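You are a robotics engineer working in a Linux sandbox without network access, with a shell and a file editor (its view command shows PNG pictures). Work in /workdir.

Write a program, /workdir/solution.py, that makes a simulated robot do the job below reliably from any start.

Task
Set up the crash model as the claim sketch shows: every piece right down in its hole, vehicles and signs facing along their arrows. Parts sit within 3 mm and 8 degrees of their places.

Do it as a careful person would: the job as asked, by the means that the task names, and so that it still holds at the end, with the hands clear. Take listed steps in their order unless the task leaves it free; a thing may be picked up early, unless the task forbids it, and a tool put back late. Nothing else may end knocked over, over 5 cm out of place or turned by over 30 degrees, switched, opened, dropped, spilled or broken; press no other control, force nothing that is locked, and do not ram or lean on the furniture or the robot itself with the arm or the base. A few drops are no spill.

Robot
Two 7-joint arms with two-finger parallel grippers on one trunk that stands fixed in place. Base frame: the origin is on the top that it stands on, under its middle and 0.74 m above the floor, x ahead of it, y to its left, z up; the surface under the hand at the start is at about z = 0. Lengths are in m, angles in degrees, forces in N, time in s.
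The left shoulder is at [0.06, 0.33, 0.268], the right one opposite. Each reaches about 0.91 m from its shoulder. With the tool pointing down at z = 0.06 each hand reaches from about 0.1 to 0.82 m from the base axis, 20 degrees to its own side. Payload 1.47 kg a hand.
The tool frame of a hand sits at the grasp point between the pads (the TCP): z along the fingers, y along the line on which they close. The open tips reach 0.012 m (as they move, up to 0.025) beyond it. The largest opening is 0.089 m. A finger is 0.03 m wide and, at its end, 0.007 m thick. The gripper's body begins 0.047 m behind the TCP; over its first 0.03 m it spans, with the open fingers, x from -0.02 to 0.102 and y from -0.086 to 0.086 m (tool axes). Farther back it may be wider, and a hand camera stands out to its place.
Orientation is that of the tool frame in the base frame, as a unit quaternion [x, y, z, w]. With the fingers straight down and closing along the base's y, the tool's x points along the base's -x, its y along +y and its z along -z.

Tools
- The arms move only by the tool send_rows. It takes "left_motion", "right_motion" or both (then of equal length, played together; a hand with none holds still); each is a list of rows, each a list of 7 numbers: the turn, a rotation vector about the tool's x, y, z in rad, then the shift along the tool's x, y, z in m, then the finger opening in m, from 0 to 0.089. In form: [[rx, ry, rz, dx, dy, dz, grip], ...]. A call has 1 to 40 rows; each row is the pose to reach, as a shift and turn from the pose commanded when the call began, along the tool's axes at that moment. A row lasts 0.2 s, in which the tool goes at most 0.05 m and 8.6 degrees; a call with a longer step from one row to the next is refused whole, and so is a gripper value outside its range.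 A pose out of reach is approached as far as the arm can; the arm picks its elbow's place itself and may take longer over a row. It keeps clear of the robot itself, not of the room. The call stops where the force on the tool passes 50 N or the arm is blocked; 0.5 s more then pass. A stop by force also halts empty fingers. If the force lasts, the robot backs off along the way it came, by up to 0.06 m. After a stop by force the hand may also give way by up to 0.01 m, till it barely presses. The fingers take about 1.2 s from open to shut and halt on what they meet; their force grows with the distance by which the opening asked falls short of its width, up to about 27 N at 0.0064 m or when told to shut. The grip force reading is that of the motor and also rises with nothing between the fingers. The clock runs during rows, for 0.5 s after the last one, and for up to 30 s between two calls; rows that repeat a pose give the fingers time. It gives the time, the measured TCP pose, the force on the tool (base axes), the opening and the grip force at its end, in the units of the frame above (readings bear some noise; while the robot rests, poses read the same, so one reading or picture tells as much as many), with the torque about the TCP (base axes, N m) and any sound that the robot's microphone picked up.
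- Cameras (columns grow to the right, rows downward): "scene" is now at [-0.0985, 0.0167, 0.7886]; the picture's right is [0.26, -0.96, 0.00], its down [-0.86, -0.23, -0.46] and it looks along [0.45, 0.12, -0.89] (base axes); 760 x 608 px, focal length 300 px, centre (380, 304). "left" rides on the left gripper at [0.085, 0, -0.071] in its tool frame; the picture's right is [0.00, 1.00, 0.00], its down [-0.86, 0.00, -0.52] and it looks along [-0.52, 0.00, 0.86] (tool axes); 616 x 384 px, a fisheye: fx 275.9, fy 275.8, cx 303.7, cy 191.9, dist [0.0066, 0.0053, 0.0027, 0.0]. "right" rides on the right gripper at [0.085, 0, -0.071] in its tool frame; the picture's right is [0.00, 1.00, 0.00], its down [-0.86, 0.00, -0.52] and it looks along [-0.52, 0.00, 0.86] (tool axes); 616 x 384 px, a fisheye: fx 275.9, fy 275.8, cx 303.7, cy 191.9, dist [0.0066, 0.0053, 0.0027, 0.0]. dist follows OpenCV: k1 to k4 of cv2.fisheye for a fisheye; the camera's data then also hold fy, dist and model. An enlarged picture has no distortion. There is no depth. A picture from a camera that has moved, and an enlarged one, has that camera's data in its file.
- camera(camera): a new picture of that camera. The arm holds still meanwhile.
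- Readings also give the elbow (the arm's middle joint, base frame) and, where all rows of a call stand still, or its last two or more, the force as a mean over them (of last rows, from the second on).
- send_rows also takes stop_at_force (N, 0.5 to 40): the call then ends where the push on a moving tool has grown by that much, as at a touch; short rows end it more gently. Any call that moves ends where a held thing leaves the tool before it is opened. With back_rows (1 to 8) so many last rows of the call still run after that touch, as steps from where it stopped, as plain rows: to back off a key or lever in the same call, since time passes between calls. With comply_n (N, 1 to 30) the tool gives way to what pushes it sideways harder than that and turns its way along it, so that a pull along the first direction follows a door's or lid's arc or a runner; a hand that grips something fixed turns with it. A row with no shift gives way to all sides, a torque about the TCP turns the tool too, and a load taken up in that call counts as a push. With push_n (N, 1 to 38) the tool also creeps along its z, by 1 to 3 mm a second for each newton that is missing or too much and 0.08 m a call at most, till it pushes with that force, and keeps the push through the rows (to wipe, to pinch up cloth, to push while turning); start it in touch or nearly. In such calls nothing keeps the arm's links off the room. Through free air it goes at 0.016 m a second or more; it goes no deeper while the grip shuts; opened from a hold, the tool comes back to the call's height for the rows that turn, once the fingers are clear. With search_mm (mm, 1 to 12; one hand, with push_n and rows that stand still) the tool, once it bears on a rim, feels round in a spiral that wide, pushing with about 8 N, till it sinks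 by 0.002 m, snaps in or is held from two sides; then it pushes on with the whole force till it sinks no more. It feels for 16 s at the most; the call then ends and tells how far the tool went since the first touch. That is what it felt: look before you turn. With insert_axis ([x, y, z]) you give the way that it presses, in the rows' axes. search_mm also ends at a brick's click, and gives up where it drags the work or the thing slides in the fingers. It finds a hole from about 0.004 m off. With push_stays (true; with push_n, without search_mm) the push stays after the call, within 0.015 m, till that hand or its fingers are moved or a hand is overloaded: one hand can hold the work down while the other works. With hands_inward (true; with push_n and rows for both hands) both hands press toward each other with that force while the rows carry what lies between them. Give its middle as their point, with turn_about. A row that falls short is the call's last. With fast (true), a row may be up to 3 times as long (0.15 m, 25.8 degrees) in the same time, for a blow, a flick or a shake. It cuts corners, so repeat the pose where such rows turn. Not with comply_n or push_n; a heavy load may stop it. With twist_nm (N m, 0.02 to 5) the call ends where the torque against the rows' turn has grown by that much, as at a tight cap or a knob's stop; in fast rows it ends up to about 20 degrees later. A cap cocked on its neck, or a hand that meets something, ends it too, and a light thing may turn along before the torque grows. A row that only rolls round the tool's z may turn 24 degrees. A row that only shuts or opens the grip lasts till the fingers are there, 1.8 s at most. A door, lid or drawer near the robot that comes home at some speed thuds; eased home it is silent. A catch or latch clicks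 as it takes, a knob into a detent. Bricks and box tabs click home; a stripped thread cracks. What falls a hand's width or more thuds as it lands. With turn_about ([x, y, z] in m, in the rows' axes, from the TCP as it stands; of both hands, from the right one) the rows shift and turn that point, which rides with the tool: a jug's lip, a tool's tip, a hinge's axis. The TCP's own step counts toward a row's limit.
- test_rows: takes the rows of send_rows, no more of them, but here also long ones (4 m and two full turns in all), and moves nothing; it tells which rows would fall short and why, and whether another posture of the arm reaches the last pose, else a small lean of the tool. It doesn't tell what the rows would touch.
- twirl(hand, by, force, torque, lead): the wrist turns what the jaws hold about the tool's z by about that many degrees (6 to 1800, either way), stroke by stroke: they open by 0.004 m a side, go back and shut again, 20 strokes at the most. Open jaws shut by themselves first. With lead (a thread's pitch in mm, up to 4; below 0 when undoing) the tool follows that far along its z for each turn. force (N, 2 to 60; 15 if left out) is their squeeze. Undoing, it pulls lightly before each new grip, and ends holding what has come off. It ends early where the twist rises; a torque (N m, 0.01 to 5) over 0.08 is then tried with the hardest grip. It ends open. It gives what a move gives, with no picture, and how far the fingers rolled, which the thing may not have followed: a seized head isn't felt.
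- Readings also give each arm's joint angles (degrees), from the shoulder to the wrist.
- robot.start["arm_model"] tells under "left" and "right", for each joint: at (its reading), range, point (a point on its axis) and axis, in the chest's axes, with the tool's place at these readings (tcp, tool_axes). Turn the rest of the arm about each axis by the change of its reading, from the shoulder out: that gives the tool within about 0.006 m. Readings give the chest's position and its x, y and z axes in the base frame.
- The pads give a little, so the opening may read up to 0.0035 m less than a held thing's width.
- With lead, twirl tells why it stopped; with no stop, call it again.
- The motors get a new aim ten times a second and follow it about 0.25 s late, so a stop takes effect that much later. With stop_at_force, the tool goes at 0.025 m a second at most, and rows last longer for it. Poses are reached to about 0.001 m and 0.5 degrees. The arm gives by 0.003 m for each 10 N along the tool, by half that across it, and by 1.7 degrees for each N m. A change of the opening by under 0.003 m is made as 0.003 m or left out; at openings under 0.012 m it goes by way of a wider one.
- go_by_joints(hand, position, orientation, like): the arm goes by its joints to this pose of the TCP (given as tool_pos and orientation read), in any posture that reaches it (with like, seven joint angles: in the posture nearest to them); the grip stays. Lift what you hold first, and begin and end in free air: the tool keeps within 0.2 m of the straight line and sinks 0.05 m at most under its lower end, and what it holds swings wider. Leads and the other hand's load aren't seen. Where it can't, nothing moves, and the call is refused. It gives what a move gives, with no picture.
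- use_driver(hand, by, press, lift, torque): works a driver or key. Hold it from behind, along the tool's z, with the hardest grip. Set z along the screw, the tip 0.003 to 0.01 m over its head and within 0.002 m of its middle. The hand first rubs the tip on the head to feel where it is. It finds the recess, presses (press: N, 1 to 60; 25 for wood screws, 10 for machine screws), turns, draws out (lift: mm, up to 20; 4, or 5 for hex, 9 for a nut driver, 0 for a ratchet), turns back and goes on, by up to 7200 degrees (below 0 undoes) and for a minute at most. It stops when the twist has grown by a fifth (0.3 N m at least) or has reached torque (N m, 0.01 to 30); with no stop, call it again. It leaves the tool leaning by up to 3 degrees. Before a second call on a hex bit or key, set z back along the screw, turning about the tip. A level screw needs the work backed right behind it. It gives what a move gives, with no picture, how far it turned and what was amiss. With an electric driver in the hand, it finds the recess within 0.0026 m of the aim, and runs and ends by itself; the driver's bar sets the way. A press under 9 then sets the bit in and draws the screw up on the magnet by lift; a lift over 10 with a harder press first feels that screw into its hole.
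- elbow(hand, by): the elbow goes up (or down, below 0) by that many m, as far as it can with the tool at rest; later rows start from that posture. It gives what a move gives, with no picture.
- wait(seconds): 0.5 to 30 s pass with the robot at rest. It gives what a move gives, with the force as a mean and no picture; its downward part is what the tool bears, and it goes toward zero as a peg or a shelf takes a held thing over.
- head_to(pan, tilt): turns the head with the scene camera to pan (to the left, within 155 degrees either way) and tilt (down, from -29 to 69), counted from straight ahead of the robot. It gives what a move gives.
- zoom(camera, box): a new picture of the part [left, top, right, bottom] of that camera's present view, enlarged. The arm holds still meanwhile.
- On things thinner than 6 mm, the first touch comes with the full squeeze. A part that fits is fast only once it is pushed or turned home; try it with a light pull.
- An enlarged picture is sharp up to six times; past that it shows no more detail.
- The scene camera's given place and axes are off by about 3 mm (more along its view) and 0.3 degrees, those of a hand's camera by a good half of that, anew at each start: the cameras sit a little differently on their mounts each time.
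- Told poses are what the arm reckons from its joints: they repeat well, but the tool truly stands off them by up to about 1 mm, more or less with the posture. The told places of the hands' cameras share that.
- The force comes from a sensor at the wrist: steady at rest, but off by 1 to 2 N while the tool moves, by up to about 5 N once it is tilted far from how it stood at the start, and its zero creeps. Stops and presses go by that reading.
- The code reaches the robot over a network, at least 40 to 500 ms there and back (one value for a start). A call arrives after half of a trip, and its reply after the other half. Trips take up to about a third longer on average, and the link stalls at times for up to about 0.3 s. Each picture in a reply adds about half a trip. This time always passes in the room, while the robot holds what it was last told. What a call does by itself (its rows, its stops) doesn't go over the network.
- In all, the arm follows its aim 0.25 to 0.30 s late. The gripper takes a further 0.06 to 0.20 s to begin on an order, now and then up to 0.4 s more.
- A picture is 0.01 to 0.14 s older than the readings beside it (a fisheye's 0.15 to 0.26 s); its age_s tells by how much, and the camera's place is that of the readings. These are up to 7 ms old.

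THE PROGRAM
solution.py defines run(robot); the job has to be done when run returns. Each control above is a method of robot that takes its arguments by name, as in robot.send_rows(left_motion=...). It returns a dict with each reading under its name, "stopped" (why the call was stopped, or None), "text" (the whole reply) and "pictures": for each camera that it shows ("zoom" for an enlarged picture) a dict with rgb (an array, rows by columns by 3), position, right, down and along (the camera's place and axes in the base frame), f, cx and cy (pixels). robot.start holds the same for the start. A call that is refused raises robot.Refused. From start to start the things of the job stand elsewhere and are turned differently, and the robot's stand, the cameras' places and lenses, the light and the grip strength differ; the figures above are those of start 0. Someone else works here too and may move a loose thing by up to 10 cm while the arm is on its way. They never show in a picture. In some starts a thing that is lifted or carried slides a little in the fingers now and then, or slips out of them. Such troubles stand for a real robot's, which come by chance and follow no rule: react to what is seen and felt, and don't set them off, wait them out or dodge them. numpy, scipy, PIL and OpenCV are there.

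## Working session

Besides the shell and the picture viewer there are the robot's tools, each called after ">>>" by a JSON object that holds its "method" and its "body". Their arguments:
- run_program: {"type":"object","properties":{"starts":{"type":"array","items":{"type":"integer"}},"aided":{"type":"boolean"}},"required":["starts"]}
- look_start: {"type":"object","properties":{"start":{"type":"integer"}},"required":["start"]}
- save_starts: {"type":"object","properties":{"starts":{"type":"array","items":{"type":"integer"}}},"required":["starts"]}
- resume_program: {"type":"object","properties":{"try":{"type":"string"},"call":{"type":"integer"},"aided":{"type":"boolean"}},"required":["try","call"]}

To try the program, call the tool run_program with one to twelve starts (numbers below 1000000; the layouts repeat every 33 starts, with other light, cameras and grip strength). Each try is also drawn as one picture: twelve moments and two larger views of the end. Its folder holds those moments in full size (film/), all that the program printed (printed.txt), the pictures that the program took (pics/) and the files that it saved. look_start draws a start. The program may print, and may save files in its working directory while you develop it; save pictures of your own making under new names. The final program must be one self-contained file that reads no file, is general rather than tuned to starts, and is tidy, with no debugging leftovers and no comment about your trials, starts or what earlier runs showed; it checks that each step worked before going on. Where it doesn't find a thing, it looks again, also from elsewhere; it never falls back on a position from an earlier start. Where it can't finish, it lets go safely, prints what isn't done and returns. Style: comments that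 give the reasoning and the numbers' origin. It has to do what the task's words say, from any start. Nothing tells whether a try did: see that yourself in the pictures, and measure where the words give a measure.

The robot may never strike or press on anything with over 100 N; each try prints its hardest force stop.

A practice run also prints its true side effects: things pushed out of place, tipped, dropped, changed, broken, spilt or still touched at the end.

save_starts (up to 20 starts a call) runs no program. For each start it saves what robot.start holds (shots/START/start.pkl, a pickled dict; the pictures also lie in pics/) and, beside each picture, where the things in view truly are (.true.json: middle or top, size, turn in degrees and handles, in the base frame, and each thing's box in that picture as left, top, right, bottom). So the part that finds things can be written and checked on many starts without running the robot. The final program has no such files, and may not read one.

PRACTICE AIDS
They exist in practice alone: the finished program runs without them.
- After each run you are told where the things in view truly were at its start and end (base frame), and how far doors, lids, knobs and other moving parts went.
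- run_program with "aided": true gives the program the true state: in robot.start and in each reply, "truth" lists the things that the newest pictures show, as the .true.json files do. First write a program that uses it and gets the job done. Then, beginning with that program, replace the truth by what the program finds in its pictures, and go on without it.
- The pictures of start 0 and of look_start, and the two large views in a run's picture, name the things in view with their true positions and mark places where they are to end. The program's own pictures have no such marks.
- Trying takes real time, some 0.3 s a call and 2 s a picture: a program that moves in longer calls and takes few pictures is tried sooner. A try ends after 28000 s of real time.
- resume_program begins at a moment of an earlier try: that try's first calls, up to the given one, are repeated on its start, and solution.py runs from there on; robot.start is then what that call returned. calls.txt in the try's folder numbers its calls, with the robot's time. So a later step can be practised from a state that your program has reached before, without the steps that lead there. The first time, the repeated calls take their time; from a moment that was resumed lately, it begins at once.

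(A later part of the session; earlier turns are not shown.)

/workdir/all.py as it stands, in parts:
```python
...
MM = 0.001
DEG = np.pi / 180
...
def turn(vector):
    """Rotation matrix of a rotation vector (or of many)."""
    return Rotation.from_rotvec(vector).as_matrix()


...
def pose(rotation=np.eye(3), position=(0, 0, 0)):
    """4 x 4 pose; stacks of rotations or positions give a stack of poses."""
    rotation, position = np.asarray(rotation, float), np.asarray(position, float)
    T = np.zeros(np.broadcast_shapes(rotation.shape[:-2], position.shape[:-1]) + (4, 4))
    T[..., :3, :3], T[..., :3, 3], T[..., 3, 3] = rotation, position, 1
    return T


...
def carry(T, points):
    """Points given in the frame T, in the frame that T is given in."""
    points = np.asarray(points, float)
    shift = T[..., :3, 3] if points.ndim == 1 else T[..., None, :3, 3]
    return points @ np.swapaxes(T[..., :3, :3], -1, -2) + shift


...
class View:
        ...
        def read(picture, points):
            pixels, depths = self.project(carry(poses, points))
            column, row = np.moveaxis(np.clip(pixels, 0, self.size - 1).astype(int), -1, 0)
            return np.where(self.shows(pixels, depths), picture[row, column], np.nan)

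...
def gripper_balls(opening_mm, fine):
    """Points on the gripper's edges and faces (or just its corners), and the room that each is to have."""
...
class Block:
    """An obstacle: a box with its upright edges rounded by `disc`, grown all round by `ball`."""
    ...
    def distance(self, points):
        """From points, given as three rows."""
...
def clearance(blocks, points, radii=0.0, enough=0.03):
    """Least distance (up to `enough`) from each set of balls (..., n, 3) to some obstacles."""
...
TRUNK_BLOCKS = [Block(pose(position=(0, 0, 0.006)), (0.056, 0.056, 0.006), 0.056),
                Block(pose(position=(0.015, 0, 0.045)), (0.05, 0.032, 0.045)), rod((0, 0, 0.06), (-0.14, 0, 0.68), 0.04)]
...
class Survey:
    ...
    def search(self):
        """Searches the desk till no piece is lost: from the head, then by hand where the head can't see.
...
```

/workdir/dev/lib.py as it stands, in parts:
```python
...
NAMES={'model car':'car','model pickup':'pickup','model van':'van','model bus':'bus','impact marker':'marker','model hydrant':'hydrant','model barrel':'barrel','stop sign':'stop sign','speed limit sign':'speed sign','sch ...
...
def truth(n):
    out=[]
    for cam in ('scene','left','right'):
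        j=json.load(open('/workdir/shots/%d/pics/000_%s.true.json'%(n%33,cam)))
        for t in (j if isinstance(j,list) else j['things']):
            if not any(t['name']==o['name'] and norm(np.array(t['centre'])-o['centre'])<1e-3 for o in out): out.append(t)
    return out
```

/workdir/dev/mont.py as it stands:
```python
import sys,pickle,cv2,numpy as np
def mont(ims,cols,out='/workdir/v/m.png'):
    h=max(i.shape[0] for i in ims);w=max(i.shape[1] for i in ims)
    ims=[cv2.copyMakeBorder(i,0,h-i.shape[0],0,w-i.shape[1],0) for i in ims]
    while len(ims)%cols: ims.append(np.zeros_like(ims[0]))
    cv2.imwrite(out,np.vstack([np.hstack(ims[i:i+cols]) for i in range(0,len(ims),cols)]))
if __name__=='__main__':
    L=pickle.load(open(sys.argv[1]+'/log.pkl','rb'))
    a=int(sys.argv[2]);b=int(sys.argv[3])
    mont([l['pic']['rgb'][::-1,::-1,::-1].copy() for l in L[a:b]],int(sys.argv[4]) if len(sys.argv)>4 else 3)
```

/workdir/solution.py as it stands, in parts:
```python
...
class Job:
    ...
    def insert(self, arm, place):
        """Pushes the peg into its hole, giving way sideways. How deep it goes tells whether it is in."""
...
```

```bash
cd /workdir; cat > dev/t41.py <<'E'
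import json,re,collections,numpy as np
D=json.load(open('runs/018_start4/probe.json'))
print(D[0]['text'][:400]); 
radii=np.arange(0.21,0.05,-0.006)
tab=collections.defaultdict(dict)
for d in D:
    hand,c,phi,lean,delta,roll,grip=d['case']; t=d['text']
    m=re.search(r'\(row (\d+): ([^;]*); short by ([\d.]+) m and ([\d.]+)',t)
    if not m: s='  ok' if 'REFUSED' not in t else ' ref'
    else:
        k=int(m.group(1))-1-d['n']; why=m.group(2); w='B' if 'body' in why else 'A' if 'other arm' in why else 'S' if 'itself' in why else 'r' if 'reach' in why else 'j' if 'joint' in why else '?'
        if w=='?': print(why)
        s=' --'+w if k<0 else '%3d%s'%(round(1000*(radii[k]+float(m.group(3)))),w)
    tab[(hand,tuple(c),phi,grip)][(lean,delta,roll)]=s
for k,v in tab.items():
    print(k)
    for lean in (0,25,45,65):
        if any(kk[0]==lean for kk in v): print('  %2d'%lean,' | '.join(' '.join(v.get((lean,dl,r),'   .') for r in (0,90,180,270)) for dl in (-90,-45,0,45,90)))
E
python dev/t41.py
```

```text
left hand would fall short: row 13, 14, 15, 16, 17, 18, 19, 20, 31, 32, 33, 34, 35, 36, 37, 38, 39, 40 (row 13: the arm would meet the robot's body; short by 0.025 m and 8.0 degrees; no clear posture reaches the last pose from here)
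the arm is stretched
the arm is stretched
the arm is stretched
('left', (0.06, 0.33), -90, 0.036)
  25    .    .    .    . |  --B 266B 260B 269B | 216B  --A    . 124B | 112B 230B 113B 116B | 154B 139j 154B 165B
  45    .    .    .    . |    .    .    .    . | 256B  --A    . 230B | 112B 237B 112B 111B | 149B 113B 149B 164B
  65    .    .    .    . |    .    .    .    . | 296B  --A 266B 301B | 222B 238B 222B 101B | 141B 101B 141B 152B
('left', (0.06, 0.33), -45, 0.036)
  25 156B 168B 156B 142B | 112B 125B 114B 125B |  84B 134B    . 137B | 123B 115B 123B 119B | 165B 139j 165B 180B
  45 143B 154B 143B 101B | 113B 121B 113B 121B |  85B 124B  89B 124B | 123B 113B 123B 113B | 158B 122B 159B 173B
  65 216B 217B 219B 221B | 117B 113B 117B 113B |  88B 112B  88B 112B | 127B 109B 127B 109B | 151B 107B 150B 161B
('left', (0.06, 0.33), 0, 0.036)
  25 167B 178B 167B 138B | 124B 127B 124B 131B |  96B 139B    . 139B | 124B 127B 124B 127B | 167B 140j 167B 180B
  45 156B 170B 156B 117B | 124B 124B 124B 124B |  82B 130B  95B 129B | 124B 124B 124B 124B | 156B 116B 156B 170B
  65 149B 153B 149B 101B | 128B 117B 128B 117B |  85B 117B  85B 117B | 128B 117B 128B 117B | 149B 101B 149B 154B
('left', (0.06, 0.33), 0, 0.085)
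  25    .    .    .    . |    .    .    .    . |  96B 139B    . 139B |    .    .    .    . |    .    .    .    .
  45    .    .    .    . |    .    .    .    . |  82B 130B  95B 129B |    .    .    .    . |    .    .    .    .
  65    .    .    .    . |    .    .    .    . |  85B 117B  85B 117B |    .    .    .    . |    .    .    .    .
('left', (0.06, 0.33), 45, 0.036)
  25 166B 178B 166B 138B | 123B 116B 125B 116j |  89B 134B    . 134B | 113B 126B 118B 126B | 157B 140j 157B 173B
  45 159B 174B 159B 122B | 124B 114B 124B 114B |  85B 124B  95B 124B | 113B 122B 113B 122B | 144B 101B 143B 155B
  65 151B 161B 151B 107B | 127B 110B 127B 110B |  88B 112B  88B 112B | 118B 113B 118B 113B | 137B  95B 137B 134B
('left', (0.06, 0.33), 90, 0.036)
  25 156B 173B 156B 138B | 113B 113B 113B 113B |  82B 122B    . 121B | 112B 115B 114B 114B | 158B 158B 160B 168B
  45 149B 164B 149B 113B | 113B 108B 113B 108B |  77B 113B  88B 113B | 112B 110B 112B 110B | 151B 118B 151B 168B
  65 142B 153B 142B 101B | 116B  98B 116B  98B |  81B 101B  81B 101B | 114B 101B 114B 101B | 145B 108B 146B 158B
('right', (0.06, 0.33), -135, 0.036)
  45    .    .    .    . |    .    .    .    . |    .    .    .    . |    .    .    .    . |  --A  --A  --A  --A
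  65    .    .    .    . |    .    .    .    . |    .    .    .    . |    .    .    .    . |    .  --A  --A  --A
('right', (0.06, 0.33), -90, 0.036)
   0    .    .    .    . |    .    .    .    . |    . 170A  --A 171A |    .    .    .    . |    .    .    .    .
  25    .    .    .    . |  --B 257B 256B 290B | 289j 122B 128B 122B | 113B 230B 114B 118B | 154B 140A 154B  --A
  45    .    .    .    . |    .    .    .    . | 257B 221B 220B 214B | 113B 236B 113B 112B | 149B 113B 149B 164B
  65    .    .    .    . |    .    .    .    . | 298B 265B 265B 299B | 224B 219B 224B 102B | 141B 100B 141B 152B
('right', (0.06, 0.33), -45, 0.036)
   0    .    .    .    . |    .    .    .    . | 171A 171A  --A 171A |    .    .    .    . |    .    .    .    .
  25 157B  --A 157B 119A | 112B 125B 114B 125B |  83B 133B 129B 133B | 122B 116B 122B 116B | 165B 122A 165B 176B
  45 144B 155B 144B 198B | 112B 121B 112B 121B |  83B 124B  89B 124B | 121B 113B 121B 113B | 169? 169? 169? 173B
  65  --B  --B  --B  --B | 117B 113B 118B 113B |  86B 112B  87B 112B | 125B 109B 125B 109B |    .    .    .    .
('right', (0.06, 0.33), 0, 0.036)
   0    .    .    .    . |    .    .    .    . | 138A    . 181B 169B |    .    .    .    . |    .    .    .    .
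  25 167B 178B 167B 127A | 122B 125B 122B 125B |    .    .    .    . |    .    .    .    . |    .    .    .    .
  45 155B 170B 155B 116B | 123B 122B 123B 122B |    .    .    .    . |    .    .    .    . |    .    .    .    .
  65 148B 153B 149B 100B | 127B 116B 127B 116B |    .    .    .    . |    .    .    .    . |    .    .    .    .
('right', (0.06, 0.33), 0, 0.085)
   0    .    .    .    . |    .    .    .    . | 138A    . 181B 169B |    .    .    .    . |    .    .    .    .
('left', (0, 0), 0, 0.036)
   0    .    .    .    . |    .    .    .    . |  73B 119B 130B 119B |    .    .    .    . |    .    .    .    .
  25 113B 125B 113B   ok |  94B  95B  94B  95B |   ok 109B  72B 109B |  95B  95B  95B  95B | 113B  57B 113B 125B
  45 113B  62B 113B   ok |  98B  88B  98B  88B |   ok  93B   ok  93B |  98B  88B  98B  88B | 113B   ok 113B  63B
  65    .    .    .    . |  97B  65B  97B  65B |   ok  66B   ok  66B |  97B  65B  97B  65B |    .    .    .    .
('left', (0, 0), 0, 0.085)
   0    .    .    .    . |    .    .    .    . |  73B 119B 130B 119B |    .    .    .    . |    .    .    .    .
  25    .    .    .    . |    .    .    .    . |   ok 109B  72B 109B |    .    .    .    . |    .    .    .    .
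  45    .    .    .    . |    .    .    .    . |   ok  93B   ok  93B |    .    .    .    . |    .    .    .    .
  65    .    .    .    . |    .    .    .    . |   ok  66B   ok  66B |    .    .    .    . |    .    .    .    .
('left', (0, 0), 45, 0.036)
  25 113B 125B 113B  58B |  94B  95B  94B  95B |    .    .    .    . |    .    .    .    . |    .    .    .    .
  45 113B  61B 113B   ok |  98B  89B  98B  88B |   ok  93B  --B  93B |    .    .    .    . |    .    .    .    .
  65 113B  63B 113B   ok |  97B  65B  97B  65B |   ok  66B   ok  66B |    .    .    .    . |    .    .    .    .
```

```bash
cd /workdir; cat > dev/t42.py <<'E'
exec(open('/workdir/dev/lib.py').read())
import re
D=json.load(open('runs/018_start4/probe.json'))
radii=np.arange(0.21,0.05,-0.006)
pts,room=gripper_balls(89,True)
rows=[]
for d in D:
    hand,c,phi,lean,delta,roll,grip=d['case']; t=d['text']
    m=re.search(r'\(row (\d+): ([^;]*); short by ([\d.]+) m and ([\d.]+)',t)
    if not m or 'body' not in m.group(2) or grip>0.05: continue
    k=int(m.group(1))-1-d['n']
    if k<1: continue
    r=radii[k]+float(m.group(3))
    R=turn(Z*(phi+delta)*DEG)@turn(Y*lean*DEG)@np.diag([1,-1,-1])@turn(Z*roll*DEG)
    T=pose(R,np.array([*c,0.025])+r*(turn(Z*phi*DEG)@X))
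    P=carry(T,pts)
    ds=np.array([b.distance(np.float32(P.T)) for b in TRUNK_BLOCKS]); b,i=np.unravel_index(ds.argmin(),ds.shape)
    rows.append((hand[0],c[0],phi,lean,delta,roll,round(r*1000),round(ds.min()*1000),b,(pts[i]*1000).round(),round(P[i,2]*1000),float(m.group(4))))
import collections
for key in sorted(set((r[0],r[1],r[2]) for r in rows)):
    print(key,[r[7] for r in rows if r[:3]==key])
for r in rows:
    if r[:3] in (('l',0.06,0),('l',0,0)): print(r)
E
python dev/t42.py
```

```text
('l', 0, 0) [-14, -20, -6, -20, -21, -9, -21, -13, -11, -13, -11, -9, -18, -9, -13, -11, -13, -11, -21, -18, -21, -9, -15, -16, -15, -12, -15, -12, -15, -17, -17, -12, -15, -12, -15, -15, -15, -16, -11, -26, -11, -26, -29, -29, -11, -26, -11, -26]
('l', 0, 45) [-21, -15, -21, -21, -16, 10, -16, 13, -20, -19, -20, -13, 9, -13, 8, -7, -7, -13, -15, -13, -12, -4, -12, -4, -17, -17]
('l', 0.06, -90) [21, 9, 10, 24, 21, 21, 13, 12, 12, 23, 25, 24, 25, 19, 20, 20, 28, 20, 20]
('l', 0.06, -45) [23, 16, 23, 33, 9, 31, 10, 31, 14, 30, 32, 17, 23, 11, 27, 32, 32, 28, 20, 10, 20, 15, 13, 33, 13, 33, 22, 29, 8, 29, 20, 25, 20, 25, 33, 31, 34, 27, 16, 32, 16, 32, 26, 30, 26, 30, 25, 28, 25, 28, 30, 34, 29, 27]
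('l', 0.06, 0) [34, 26, 34, 30, 18, 33, 11, 35, 21, 34, 34, 18, 33, 11, 33, 34, 34, 28, 31, 24, 31, 27, 20, 36, 20, 36, 20, 35, 11, 34, 20, 36, 20, 36, 31, 26, 31, 24, 28, 21, 28, 28, 26, 36, 26, 36, 24, 35, 24, 35, 26, 36, 26, 36, 28, 28, 28, 22]
('l', 0.06, 45) [33, 26, 33, 30, 17, 24, 11, 16, 30, 30, 10, 32, 11, 32, 24, 24, 21, 34, 28, 34, 31, 20, 26, 20, 26, 22, 29, 11, 29, 13, 34, 13, 34, 21, 15, 20, 11, 30, 27, 30, 34, 25, 29, 25, 29, 26, 30, 26, 30, 17, 32, 17, 32, 16, 23, 16, 9]
('l', 0.06, 90) [23, 21, 23, 30, 10, 21, 10, 21, 13, 19, 18, 9, 23, 10, 22, 25, 42, 27, 16, 25, 19, 25, 24, 13, 20, 13, 20, 17, 18, 7, 18, 12, 22, 12, 22, 27, 28, 27, 23, 21, 21, 21, 28, 16, 17, 16, 17, 21, 19, 21, 19, 14, 20, 14, 20, 24, 23, 25, 25]
('r', 0.06, -90) [19, 11, 19, 10, 10, 26, 21, 21, 13, 13, 24, 25, 24, 25, 19, 21, 20, 28, 20, 20]
('r', 0.06, -45) [24, 24, 9, 31, 10, 31, 14, 30, 11, 30, 16, 24, 11, 24, 32, 32, 24, 21, 11, 21, 77, 12, 33, 12, 33, 20, 29, 8, 29, 18, 25, 18, 25, 27, 16, 32, 17, 32, 25, 30, 26, 30, 23, 28, 23, 28]
('r', 0.06, 0) [29, 33, 34, 26, 34, 16, 31, 11, 31, 30, 24, 30, 26, 20, 34, 20, 34, 27, 21, 28, 28, 25, 35, 25, 35]
('l', 0.06, 0, 25, -90, 0, 167, 34, np.int64(4), array([ -7.,  86., -65.]), 87, 0.0)
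('l', 0.06, 0, 25, -90, 90, 178, 26, np.int64(4), array([102.,  22., -65.]), 93, 0.0)
('l', 0.06, 0, 25, -90, 180, 167, 34, np.int64(4), array([  7., -86., -65.]), 87, 0.0)
('l', 0.06, 0, 25, -90, 270, 138, 30, np.int64(5), array([ -33.,  -34., -130.]), 157, 0.0)
('l', 0.06, 0, 25, -45, 0, 124, 18, np.int64(3), array([-14.,  52.,  11.]), 21, 0.0)
('l', 0.06, 0, 25, -45, 90, 127, 33, np.int64(3), array([14., 46., 11.]), 35, 0.0)
('l', 0.06, 0, 25, -45, 180, 124, 11, np.int64(5), array([ 102.,  -22., -100.]), 159, 0.0)
('l', 0.06, 0, 25, -45, 270, 131, 35, np.int64(3), array([-14., -52.,  11.]), 37, 0.0)
('l', 0.06, 0, 25, 0, 0, 96, 21, np.int64(5), array([ -55.,    0., -120.]), 157, 0.0)
('l', 0.06, 0, 25, 0, 90, 139, 34, np.int64(3), array([ 0., 52., 12.]), 36, 0.0)
('l', 0.06, 0, 25, 0, 270, 139, 34, np.int64(3), array([  0., -52.,  12.]), 36, 0.0)
('l', 0.06, 0, 25, 45, 0, 124, 18, np.int64(3), array([-14., -52.,  11.]), 21, 0.0)
('l', 0.06, 0, 25, 45, 90, 127, 33, np.int64(3), array([-14.,  46.,  11.]), 35, 0.0)
('l', 0.06, 0, 25, 45, 180, 124, 11, np.int64(5), array([ 102.,   22., -100.]), 159, 0.0)
('l', 0.06, 0, 25, 45, 270, 127, 33, np.int64(3), array([ 14., -46.,  11.]), 35, 0.0)
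('l', 0.06, 0, 25, 90, 0, 167, 34, np.int64(4), array([ -7., -86., -65.]), 87, 0.0)
('l', 0.06, 0, 25, 90, 180, 167, 34, np.int64(4), array([  7.,  86., -65.]), 87, 0.0)
('l', 0.06, 0, 25, 90, 270, 180, 28, np.int64(4), array([102., -22., -65.]), 93, 0.0)
('l', 0.06, 0, 45, -90, 0, 156, 31, np.int64(4), array([ -7.,  86., -65.]), 76, 0.0)
('l', 0.06, 0, 45, -90, 90, 170, 24, np.int64(4), array([102.,  22., -65.]), 87, 0.0)
('l', 0.06, 0, 45, -90, 180, 156, 31, np.int64(4), array([  7., -86., -65.]), 76, 0.0)
('l', 0.06, 0, 45, -90, 270, 117, 27, np.int64(4), array([-55., -15., -80.]), 92, 0.0)
('l', 0.06, 0, 45, -45, 0, 124, 20, np.int64(3), array([-12.,  52.,  12.]), 25, 0.0)
('l', 0.06, 0, 45, -45, 90, 124, 36, np.int64(4), array([15., 52.,  9.]), 55, 0.0)
('l', 0.06, 0, 45, -45, 180, 124, 20, np.int64(3), array([ 12., -52.,  12.]), 25, 0.0)
('l', 0.06, 0, 45, -45, 270, 124, 36, np.int64(4), array([-15., -52.,   9.]), 55, 0.0)
('l', 0.06, 0, 45, 0, 0, 82, 20, np.int64(3), array([-11., -44.,  12.]), 25, 0.0)
('l', 0.06, 0, 45, 0, 90, 130, 35, np.int64(4), array([ 0., 52., 12.]), 53, 0.0)
('l', 0.06, 0, 45, 0, 180, 95, 11, np.int64(5), array([102.,  -4., -91.]), 162, 0.0)
('l', 0.06, 0, 45, 0, 270, 129, 34, np.int64(4), array([  0., -52.,  12.]), 53, 0.0)
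('l', 0.06, 0, 45, 45, 0, 124, 20, np.int64(3), array([-12., -52.,  12.]), 25, 0.0)
('l', 0.06, 0, 45, 45, 90, 124, 36, np.int64(4), array([-15.,  52.,   9.]), 55, 0.0)
('l', 0.06, 0, 45, 45, 180, 124, 20, np.int64(3), array([12., 52., 12.]), 25, 0.0)
('l', 0.06, 0, 45, 45, 270, 124, 36, np.int64(4), array([ 15., -52.,   9.]), 55, 0.0)
('l', 0.06, 0, 45, 90, 0, 156, 31, np.int64(4), array([ -7., -86., -65.]), 76, 0.0)
('l', 0.06, 0, 45, 90, 90, 116, 26, np.int64(4), array([-55.,  15., -80.]), 92, 0.0)
('l', 0.06, 0, 45, 90, 180, 156, 31, np.int64(4), array([  7.,  86., -65.]), 76, 0.0)
('l', 0.06, 0, 45, 90, 270, 170, 24, np.int64(4), array([102., -22., -65.]), 87, 0.0)
('l', 0.06, 0, 65, -90, 0, 149, 28, np.int64(3), array([ 8., 58.,  2.]), 17, 0.0)
('l', 0.06, 0, 65, -90, 90, 153, 21, np.int64(4), array([102.,  22., -65.]), 72, 0.0)
('l', 0.06, 0, 65, -90, 180, 149, 28, np.int64(3), array([ -8., -58.,   2.]), 17, 0.0)
('l', 0.06, 0, 65, -90, 270, 101, 28, np.int64(3), array([-15.,  44.,  -5.]), -13, 0.0)
('l', 0.06, 0, 65, -45, 0, 128, 26, np.int64(3), array([-2., 52., 12.]), 22, 0.0)
('l', 0.06, 0, 65, -45, 90, 117, 36, np.int64(4), array([14., 52., 11.]), 67, 0.0)
('l', 0.06, 0, 65, -45, 180, 128, 26, np.int64(3), array([  2., -52.,  12.]), 22, 0.0)
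('l', 0.06, 0, 65, -45, 270, 117, 36, np.int64(4), array([-14., -52.,  11.]), 67, 0.0)
('l', 0.06, 0, 65, 0, 0, 85, 24, np.int64(3), array([  0., -44.,  12.]), 20, 0.0)
('l', 0.06, 0, 65, 0, 90, 117, 35, np.int64(4), array([ 0., 52., 12.]), 67, 0.0)
('l', 0.06, 0, 65, 0, 180, 85, 24, np.int64(3), array([ 0., 44., 12.]), 20, 0.0)
('l', 0.06, 0, 65, 0, 270, 117, 35, np.int64(4), array([  0., -52.,  12.]), 67, 0.0)
('l', 0.06, 0, 65, 45, 0, 128, 26, np.int64(3), array([ -2., -52.,  12.]), 22, 0.0)
('l', 0.06, 0, 65, 45, 90, 117, 36, np.int64(4), array([-14.,  52.,  11.]), 67, 0.0)
('l', 0.06, 0, 65, 45, 180, 128, 26, np.int64(3), array([ 2., 52., 12.]), 22, 0.0)
('l', 0.06, 0, 65, 45, 270, 117, 36, np.int64(4), array([ 14., -52.,  11.]), 67, 0.0)
('l', 0.06, 0, 65, 90, 0, 149, 28, np.int64(3), array([  8., -58.,   2.]), 17, 0.0)
('l', 0.06, 0, 65, 90, 90, 101, 28, np.int64(3), array([-15., -44.,  -5.]), -13, 0.0)
('l', 0.06, 0, 65, 90, 180, 149, 28, np.int64(3), array([-8., 58.,  2.]), 17, 0.0)
('l', 0.06, 0, 65, 90, 270, 154, 22, np.int64(4), array([102., -22., -65.]), 72, 0.0)
('l', 0, 0, 0, 0, 0, 73, -14, np.int64(1), array([-22., -11., -47.]), 72, 0.0)
('l', 0, 0, 0, 0, 90, 119, -20, np.int64(1), array([ -7.,  74., -44.]), 69, 0.0)
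('l', 0, 0, 0, 0, 180, 130, -6, np.int64(2), array([102.,  -5., -65.]), 90, 0.0)
('l', 0, 0, 0, 0, 270, 119, -20, np.int64(1), array([ -7., -74., -44.]), 69, 0.0)
('l', 0, 0, 25, -90, 0, 113, -21, np.int64(1), array([ -8.,  73., -43.]), 67, 0.0)
('l', 0, 0, 25, -90, 90, 125, -9, np.int64(2), array([102.,  22., -65.]), 93, 0.0)
('l', 0, 0, 25, -90, 180, 113, -21, np.int64(1), array([  8., -73., -43.]), 67, 0.0)
('l', 0, 0, 25, -45, 0, 94, -13, np.int64(1), array([-15.,  44.,   9.]), 23, 0.0)
('l', 0, 0, 25, -45, 90, 95, -11, np.int64(1), array([15., 44.,  9.]), 36, 0.0)
('l', 0, 0, 25, -45, 180, 94, -13, np.int64(1), array([ 15., -44.,   9.]), 23, 0.0)
('l', 0, 0, 25, -45, 270, 95, -11, np.int64(1), array([-15., -44.,   9.]), 36, 0.0)
('l', 0, 0, 25, 0, 90, 109, -9, np.int64(1), array([-8., 58.,  2.]), 48, 0.0)
('l', 0, 0, 25, 0, 180, 72, -18, np.int64(2), array([102.,  -5., -65.]), 127, 0.0)
('l', 0, 0, 25, 0, 270, 109, -9, np.int64(1), array([ -8., -58.,   2.]), 48, 0.0)
('l', 0, 0, 25, 45, 0, 95, -13, np.int64(1), array([-15., -44.,   9.]), 23, 0.0)
('l', 0, 0, 25, 45, 90, 95, -11, np.int64(1), array([-15.,  44.,   9.]), 36, 0.0)
('l', 0, 0, 25, 45, 180, 95, -13, np.int64(1), array([15., 44.,  9.]), 23, 0.0)
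('l', 0, 0, 25, 45, 270, 95, -11, np.int64(1), array([ 15., -44.,   9.]), 36, 0.0)
('l', 0, 0, 25, 90, 0, 113, -21, np.int64(1), array([ -8., -73., -43.]), 67, 0.0)
('l', 0, 0, 25, 90, 90, 57, -18, np.int64(1), array([-16.,  10., -47.]), 72, 0.0)
('l', 0, 0, 25, 90, 180, 113, -21, np.int64(1), array([  8.,  73., -43.]), 67, 0.0)
('l', 0, 0, 25, 90, 270, 125, -9, np.int64(2), array([102., -22., -65.]), 93, 0.0)
('l', 0, 0, 45, -90, 0, 113, -15, np.int64(1), array([ -8.,  63., -31.]), 53, 0.0)
('l', 0, 0, 45, -90, 90, 62, -16, np.int64(1), array([ 15.,  44., -25.]), 74, 0.0)
('l', 0, 0, 45, -90, 180, 113, -15, np.int64(1), array([  8., -63., -31.]), 53, 0.0)
('l', 0, 0, 45, -45, 0, 98, -12, np.int64(1), array([-14.,  46.,  11.]), 27, 0.0)
('l', 0, 0, 45, -45, 90, 88, -15, np.int64(1), array([15., 46.,  9.]), 51, 0.0)
('l', 0, 0, 45, -45, 180, 98, -12, np.int64(1), array([ 14., -46.,  11.]), 27, 0.0)
('l', 0, 0, 45, -45, 270, 88, -15, np.int64(1), array([-15., -46.,   9.]), 51, 0.0)
('l', 0, 0, 45, 0, 90, 93, -17, np.int64(1), array([-12.,  52.,  12.]), 53, 0.0)
('l', 0, 0, 45, 0, 270, 93, -17, np.int64(1), array([-12., -52.,  12.]), 53, 0.0)
('l', 0, 0, 45, 45, 0, 98, -12, np.int64(1), array([-14., -46.,  11.]), 27, 0.0)
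('l', 0, 0, 45, 45, 90, 88, -15, np.int64(1), array([-15.,  46.,   9.]), 51, 0.0)
('l', 0, 0, 45, 45, 180, 98, -12, np.int64(1), array([14., 46., 11.]), 27, 0.0)
('l', 0, 0, 45, 45, 270, 88, -15, np.int64(1), array([ 15., -46.,   9.]), 51, 0.0)
('l', 0, 0, 45, 90, 0, 113, -15, np.int64(1), array([ -8., -63., -31.]), 53, 0.0)
('l', 0, 0, 45, 90, 180, 113, -15, np.int64(1), array([  8.,  63., -31.]), 53, 0.0)
('l', 0, 0, 45, 90, 270, 63, -16, np.int64(1), array([ 15., -44., -25.]), 74, 0.0)
('l', 0, 0, 65, -45, 0, 97, -11, np.int64(1), array([-12.,  44.,  12.]), 31, 0.0)
('l', 0, 0, 65, -45, 90, 65, -26, np.int64(1), array([15., 44.,  3.]), 64, 0.0)
('l', 0, 0, 65, -45, 180, 97, -11, np.int64(1), array([ 12., -44.,  12.]), 31, 0.0)
('l', 0, 0, 65, -45, 270, 65, -26, np.int64(1), array([-15., -44.,   3.]), 64, 0.0)
('l', 0, 0, 65, 0, 90, 66, -29, np.int64(1), array([-2., 44., 12.]), 60, 0.0)
('l', 0, 0, 65, 0, 270, 66, -29, np.int64(1), array([ -2., -44.,  12.]), 60, 0.0)
('l', 0, 0, 65, 45, 0, 97, -11, np.int64(1), array([-12., -44.,  12.]), 31, 0.0)
('l', 0, 0, 65, 45, 90, 65, -26, np.int64(1), array([-15.,  44.,   3.]), 64, 0.0)
('l', 0, 0, 65, 45, 180, 97, -11, np.int64(1), array([12., 44., 12.]), 31, 0.0)
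('l', 0, 0, 65, 45, 270, 65, -26, np.int64(1), array([ 15., -44.,   3.]), 64, 0.0)
```

```bash
cd /workdir; cp /tmp/solution_017.py solution.py; python - <<'E'
import sys; sys.path.insert(0,'dev')
import cv2
from mont import mont
mont([cv2.imread('runs/017_start5/film/'+sorted(__import__('os').listdir('runs/017_start5/film'))[k]) for k in (3,-1)]+[cv2.imread('shots/%d/pics/000_scene.png'%n) for n in (5,2)],2)
E
ls runs/017_start5/film
```

```text
00_0s.png
01_38s.png
02_84s.png
03_126s.png
04_177s.png
05_255s.png
06_317s.png
07_436s.png
08_598s.png
09_782s.png
10_871s.png
11_1013s.png
```

View /workdir/v/m.png

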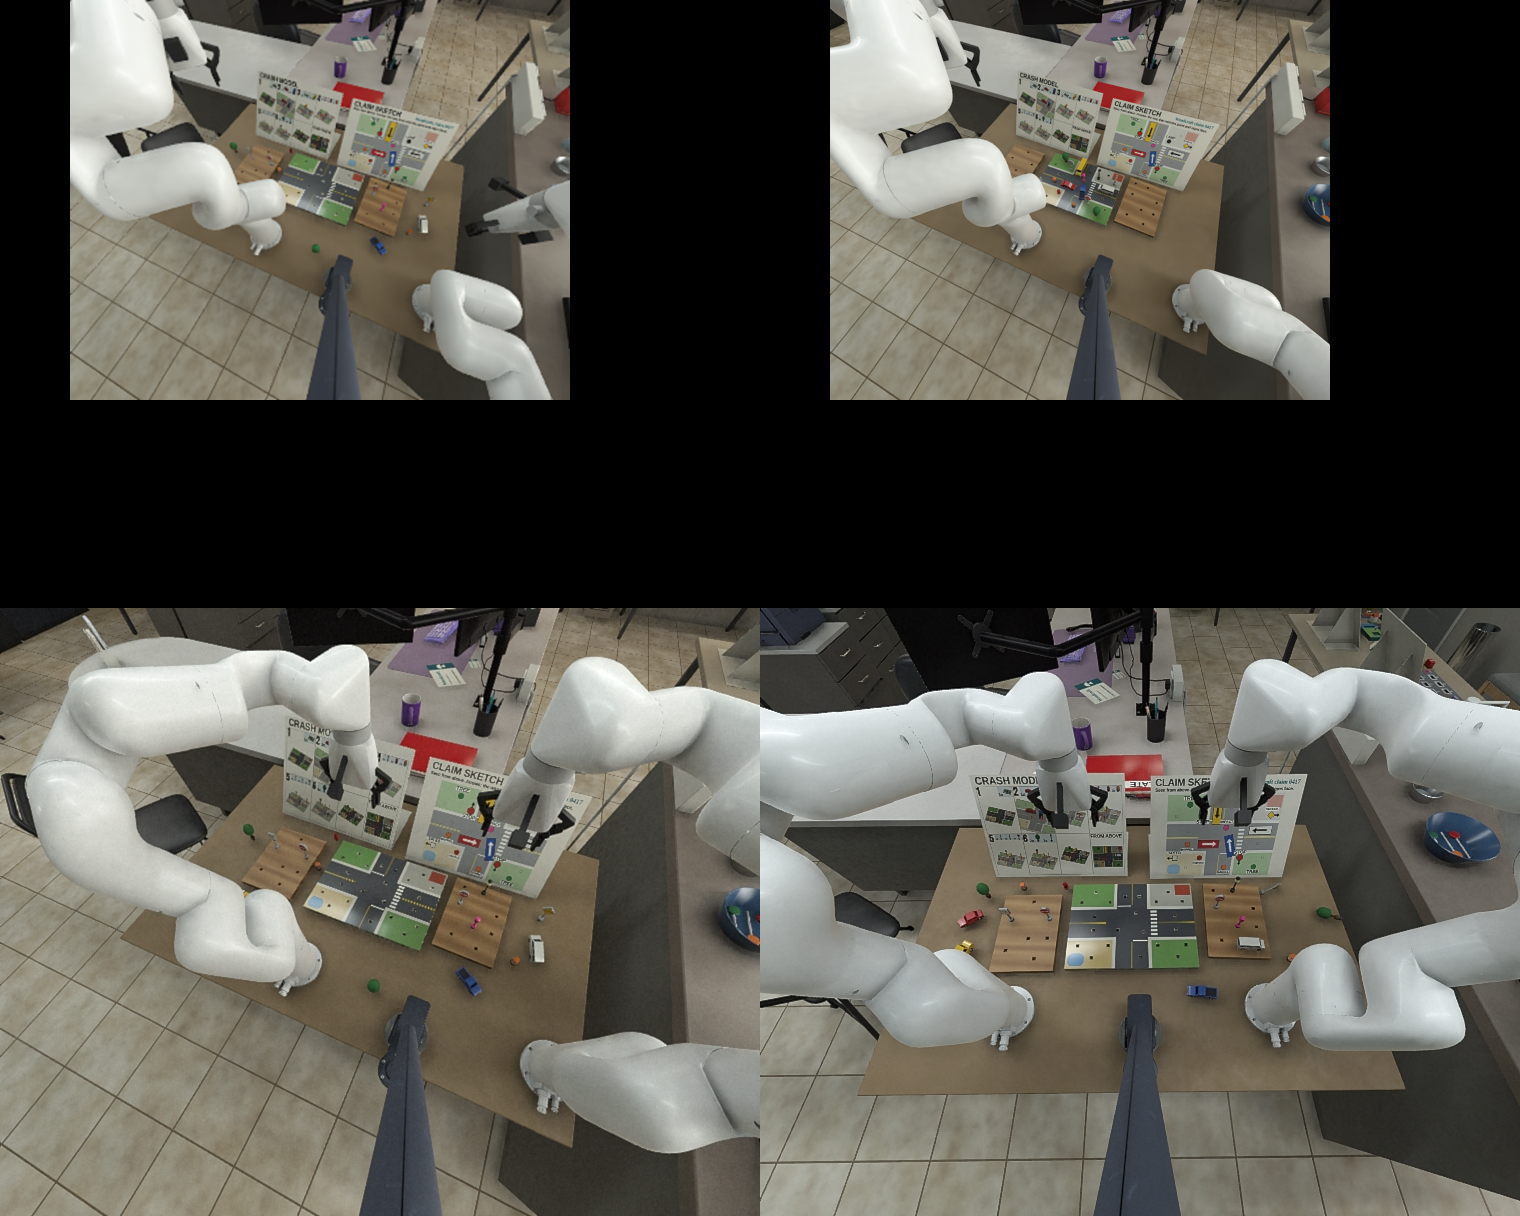

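```bash
cd /workdir; cat > dev/t43.py <<'E'
exec(open('/workdir/dev/lib.py').read())
import re
from scipy.optimize import least_squares
D=json.load(open('runs/018_start4/probe.json'))
radii=np.arange(0.21,0.05,-0.006)
pts,room=gripper_balls(89,False)
Ps=[];cs=[]
for d in D:
    hand,c,phi,lean,delta,roll,grip=d['case']; t=d['text']
    m=re.search(r'\(row (\d+): ([^;]*); short by ([\d.]+) m and ([\d.]+)',t)
    if not m or 'body' not in m.group(2) or grip>0.05 or c[0]==0: continue
    k=int(m.group(1))-1-d['n']
    if k<1: continue
    r=radii[k]+float(m.group(3))
    R=turn(Z*(phi+delta)*DEG)@turn(Y*lean*DEG)@np.diag([1,-1,-1])@turn(Z*roll*DEG)
    Ps.append(carry(pose(R,np.array([*c,0.025])+r*(turn(Z*phi*DEG)@X)),pts)); cs.append(d['case'])
Ps=np.array(Ps); print(Ps.shape)
def res(p):
    x,hx,hy,disc=p
    b=Block(pose(position=(x,0.33,0.1)),(hx,hy,0.2),min(disc,hx,hy))
    return clearance([b],Ps,0.0,0.1)/MM
for p0 in ([0.07,0.074,0.074,0.074],[0.06,0.084,0.073,0.06]):
    print(np.percentile(res(p0),[0,5,25,50,75,95,100]).round(1))
r=least_squares(lambda p:res(p*MM),[60,84,73,60],loss='soft_l1',diff_step=0.01); print(r.x); e=res(r.x*MM); print(np.percentile(e,[0,5,25,50,75,95,100]).round(1))
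for c,x in zip(cs,e):
    if abs(x)>4: print(c[0],c[2:6],round(x,1),end='; ')
print()
for n in range(33):
    out=[]
    for t in truth(n):
        if t['name'] in NAMES:
            c=np.array(t['centre']); d=np.hypot(c[0]-0.07,abs(c[1])-0.33); dm=np.hypot(c[0],c[1])
            if d<0.125: out.append('%s %.0f@%.0f%s tilt%s yaw%s'%(NAMES[t['name']],d*1000,np.degrees(np.arctan2(abs(c[1])-0.33,c[0]-0.07)),'LR'[int(c[1]<0)],t['tilt'],t['yaw']))
            if dm<0.11: out.append('%s mast %.0f'%(NAMES[t['name']],dm*1000))
    print(n,len([t for t in truth(n) if t['name'] in NAMES]),out)
E
python dev/t43.py
```

```text
(338, 264, 3)
[-22.9 -11.3  -5.3  -2.6   0.1   3.2  71.9]
[-25.3 -15.1  -8.5  -5.6  -3.9  -0.1  68.6]
[56.922 87.195 67.598 67.628]
[-22.7  -9.9  -3.6   0.2   1.3   2.6  75.8]
left [-90, 25, 45, 180] -15.5; left [-90, 25, 90, 270] -4.6; left [-90, 45, 90, 270] -4.1; left [-90, 65, 90, 270] -7.6; left [-45, 25, -90, 90] -10.0; left [-45, 25, -90, 270] 14.2; left [-45, 25, -45, 0] -4.7; left [-45, 25, -45, 180] -22.7; left [-45, 25, 0, 0] -11.2; left [-45, 25, 0, 270] 4.9; left [-45, 45, -90, 90] -9.3; left [-45, 45, 0, 180] -15.4; left [-45, 45, 90, 270] -5.4; left [-45, 65, 90, 270] -7.0; left [0, 25, -90, 90] -7.6; left [0, 25, -45, 180] -12.5; left [0, 25, -45, 270] 5.2; left [0, 25, 45, 180] -12.5; left [0, 25, 90, 270] -5.7; left [0, 45, -90, 90] -7.8; left [0, 45, -45, 0] -4.1; left [0, 45, -45, 180] -4.1; left [0, 45, 0, 180] -10.8; left [0, 45, 45, 0] -4.1; left [0, 45, 45, 180] -4.1; left [0, 45, 90, 270] -7.8; left [0, 65, -90, 90] -7.2; left [0, 65, 90, 270] -6.6; left [45, 25, -90, 270] 4.2; left [45, 25, 0, 0] -6.2; left [45, 25, 45, 180] -19.0; left [45, 25, 90, 270] -5.2; left [45, 45, -90, 90] -4.4; left [45, 45, 0, 180] -9.5; left [45, 45, 90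, 270] -8.6; left [45, 65, -90, 90] -7.0; left [45, 65, 90, 270] -9.9; left [90, 25, -90, 270] 15.5; left [90, 25, -45, 180] -15.5; left [90, 25, 45, 0] -4.2; left [90, 25, 45, 180] -13.3; left [90, 25, 90, 0] 4.4; left [90, 25, 90, 90] 35.4; left [90, 25, 90, 180] 6.4; left [90, 45, -90, 90] -4.1; left [90, 45, 0, 0] -4.1; left [90, 45, 0, 180] -5.8; left [90, 45, 45, 0] -4.3; left [90, 45, 45, 180] -4.3; left [90, 65, -90, 90] -6.8; left [90, 65, 90, 270] -5.5; right [-90, 25, 0, 180] -4.6; right [-90, 25, 45, 180] -14.5; right [-90, 25, 45, 270] 4.2; right [-90, 45, 90, 270] -4.1; right [-90, 65, 90, 270] -7.6; right [-45, 25, -45, 0] -4.7; right [-45, 25, -45, 180] -22.7; right [-45, 25, 0, 0] -12.2; right [-45, 25, 0, 180] -14.2; right [-45, 25, 45, 0] -4.6; right [-45, 25, 45, 180] -4.6; right [-45, 25, 90, 270] -5.1; right [-45, 45, -90, 90] -8.6; right [-45, 45, -90, 270] 75.8; right [-45, 45, -45, 0] -4.8; right [-45, 45, -45, 180] -4.8; right [-45, 45, 0, 0] -4.5; right [-45, 45, 0, 180] -15.4; right [-45, 45, 45, 0] -5.7; right [-45, 45, 45, 180] -5.7; right [-45, 45, 90, 270] -5.4; right [0, 25, -90, 90] -7.6; right [0, 25, -45, 0] -5.8; right [0, 25, -45, 180] -14.1; right [0, 45, -90, 90] -7.8; right [0, 45, -45, 0] -5.0; right [0, 45, -45, 180] -5.0; right [0, 65, -90, 90] -7.2; 
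0 14 []
1 15 ['barrel 124@-43L tilt0 yaw91.0']
2 15 []
3 15 ['pickup 108@-57R tilt0 yaw44.0', 'car 94@-95L tilt0 yaw-147.0', 'barrel 117@-1L tilt95 yaw-95.0']
4 15 ['car 99@-12L tilt22 yaw40.0', 'van 115@2R tilt22 yaw-71.0', 'tree mast 107']
5 15 []
6 15 ['barrel 119@36L tilt0 yaw-115.0']
7 15 ['tree 123@-32R tilt0 yaw-139.0']
8 15 ['car 94@-70L tilt0 yaw170.0']
9 15 ['van 110@12R tilt95 yaw112.0']
10 15 []
11 15 []
12 14 ['barrel 82@-68R tilt0 yaw-145.0']
13 15 []
14 15 []
15 15 ['barrel 107@-27L tilt0 yaw-111.0']
16 15 []
17 15 []
18 14 ['tree 118@-24R tilt0 yaw172.0']
19 15 ['bus 110@15L tilt16 yaw102.0']
20 15 ['barrel 107@-51L tilt0 yaw112.0']
21 15 ['barrel 109@-59L tilt0 yaw-40.0']
22 15 []
23 15 ['car 98@49L tilt0 yaw-19.0']
24 15 ['barrel 103@-74R tilt0 yaw18.0']
25 15 ['barrel 116@-38R tilt0 yaw-101.0', 'tree 100@-122R tilt75 yaw94.0']
26 15 ['bus 108@-83L tilt16 yaw140.0', 'barrel 95@-33L tilt0 yaw-68.0']
27 15 ['van 113@-4R tilt95 yaw-65.0', 'hydrant 114@11L tilt92 yaw95.0']
28 15 ['car 103@15L tilt0 yaw103.0']
29 15 []
30 15 ['pickup 111@-61R tilt0 yaw-54.0', 'car 90@-37L tilt0 yaw84.0']
31 15 ['bus 120@36L tilt94 yaw-13.0', 'barrel 110@82R tilt0 yaw103.0']
32 15 ['van mast 97']
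```

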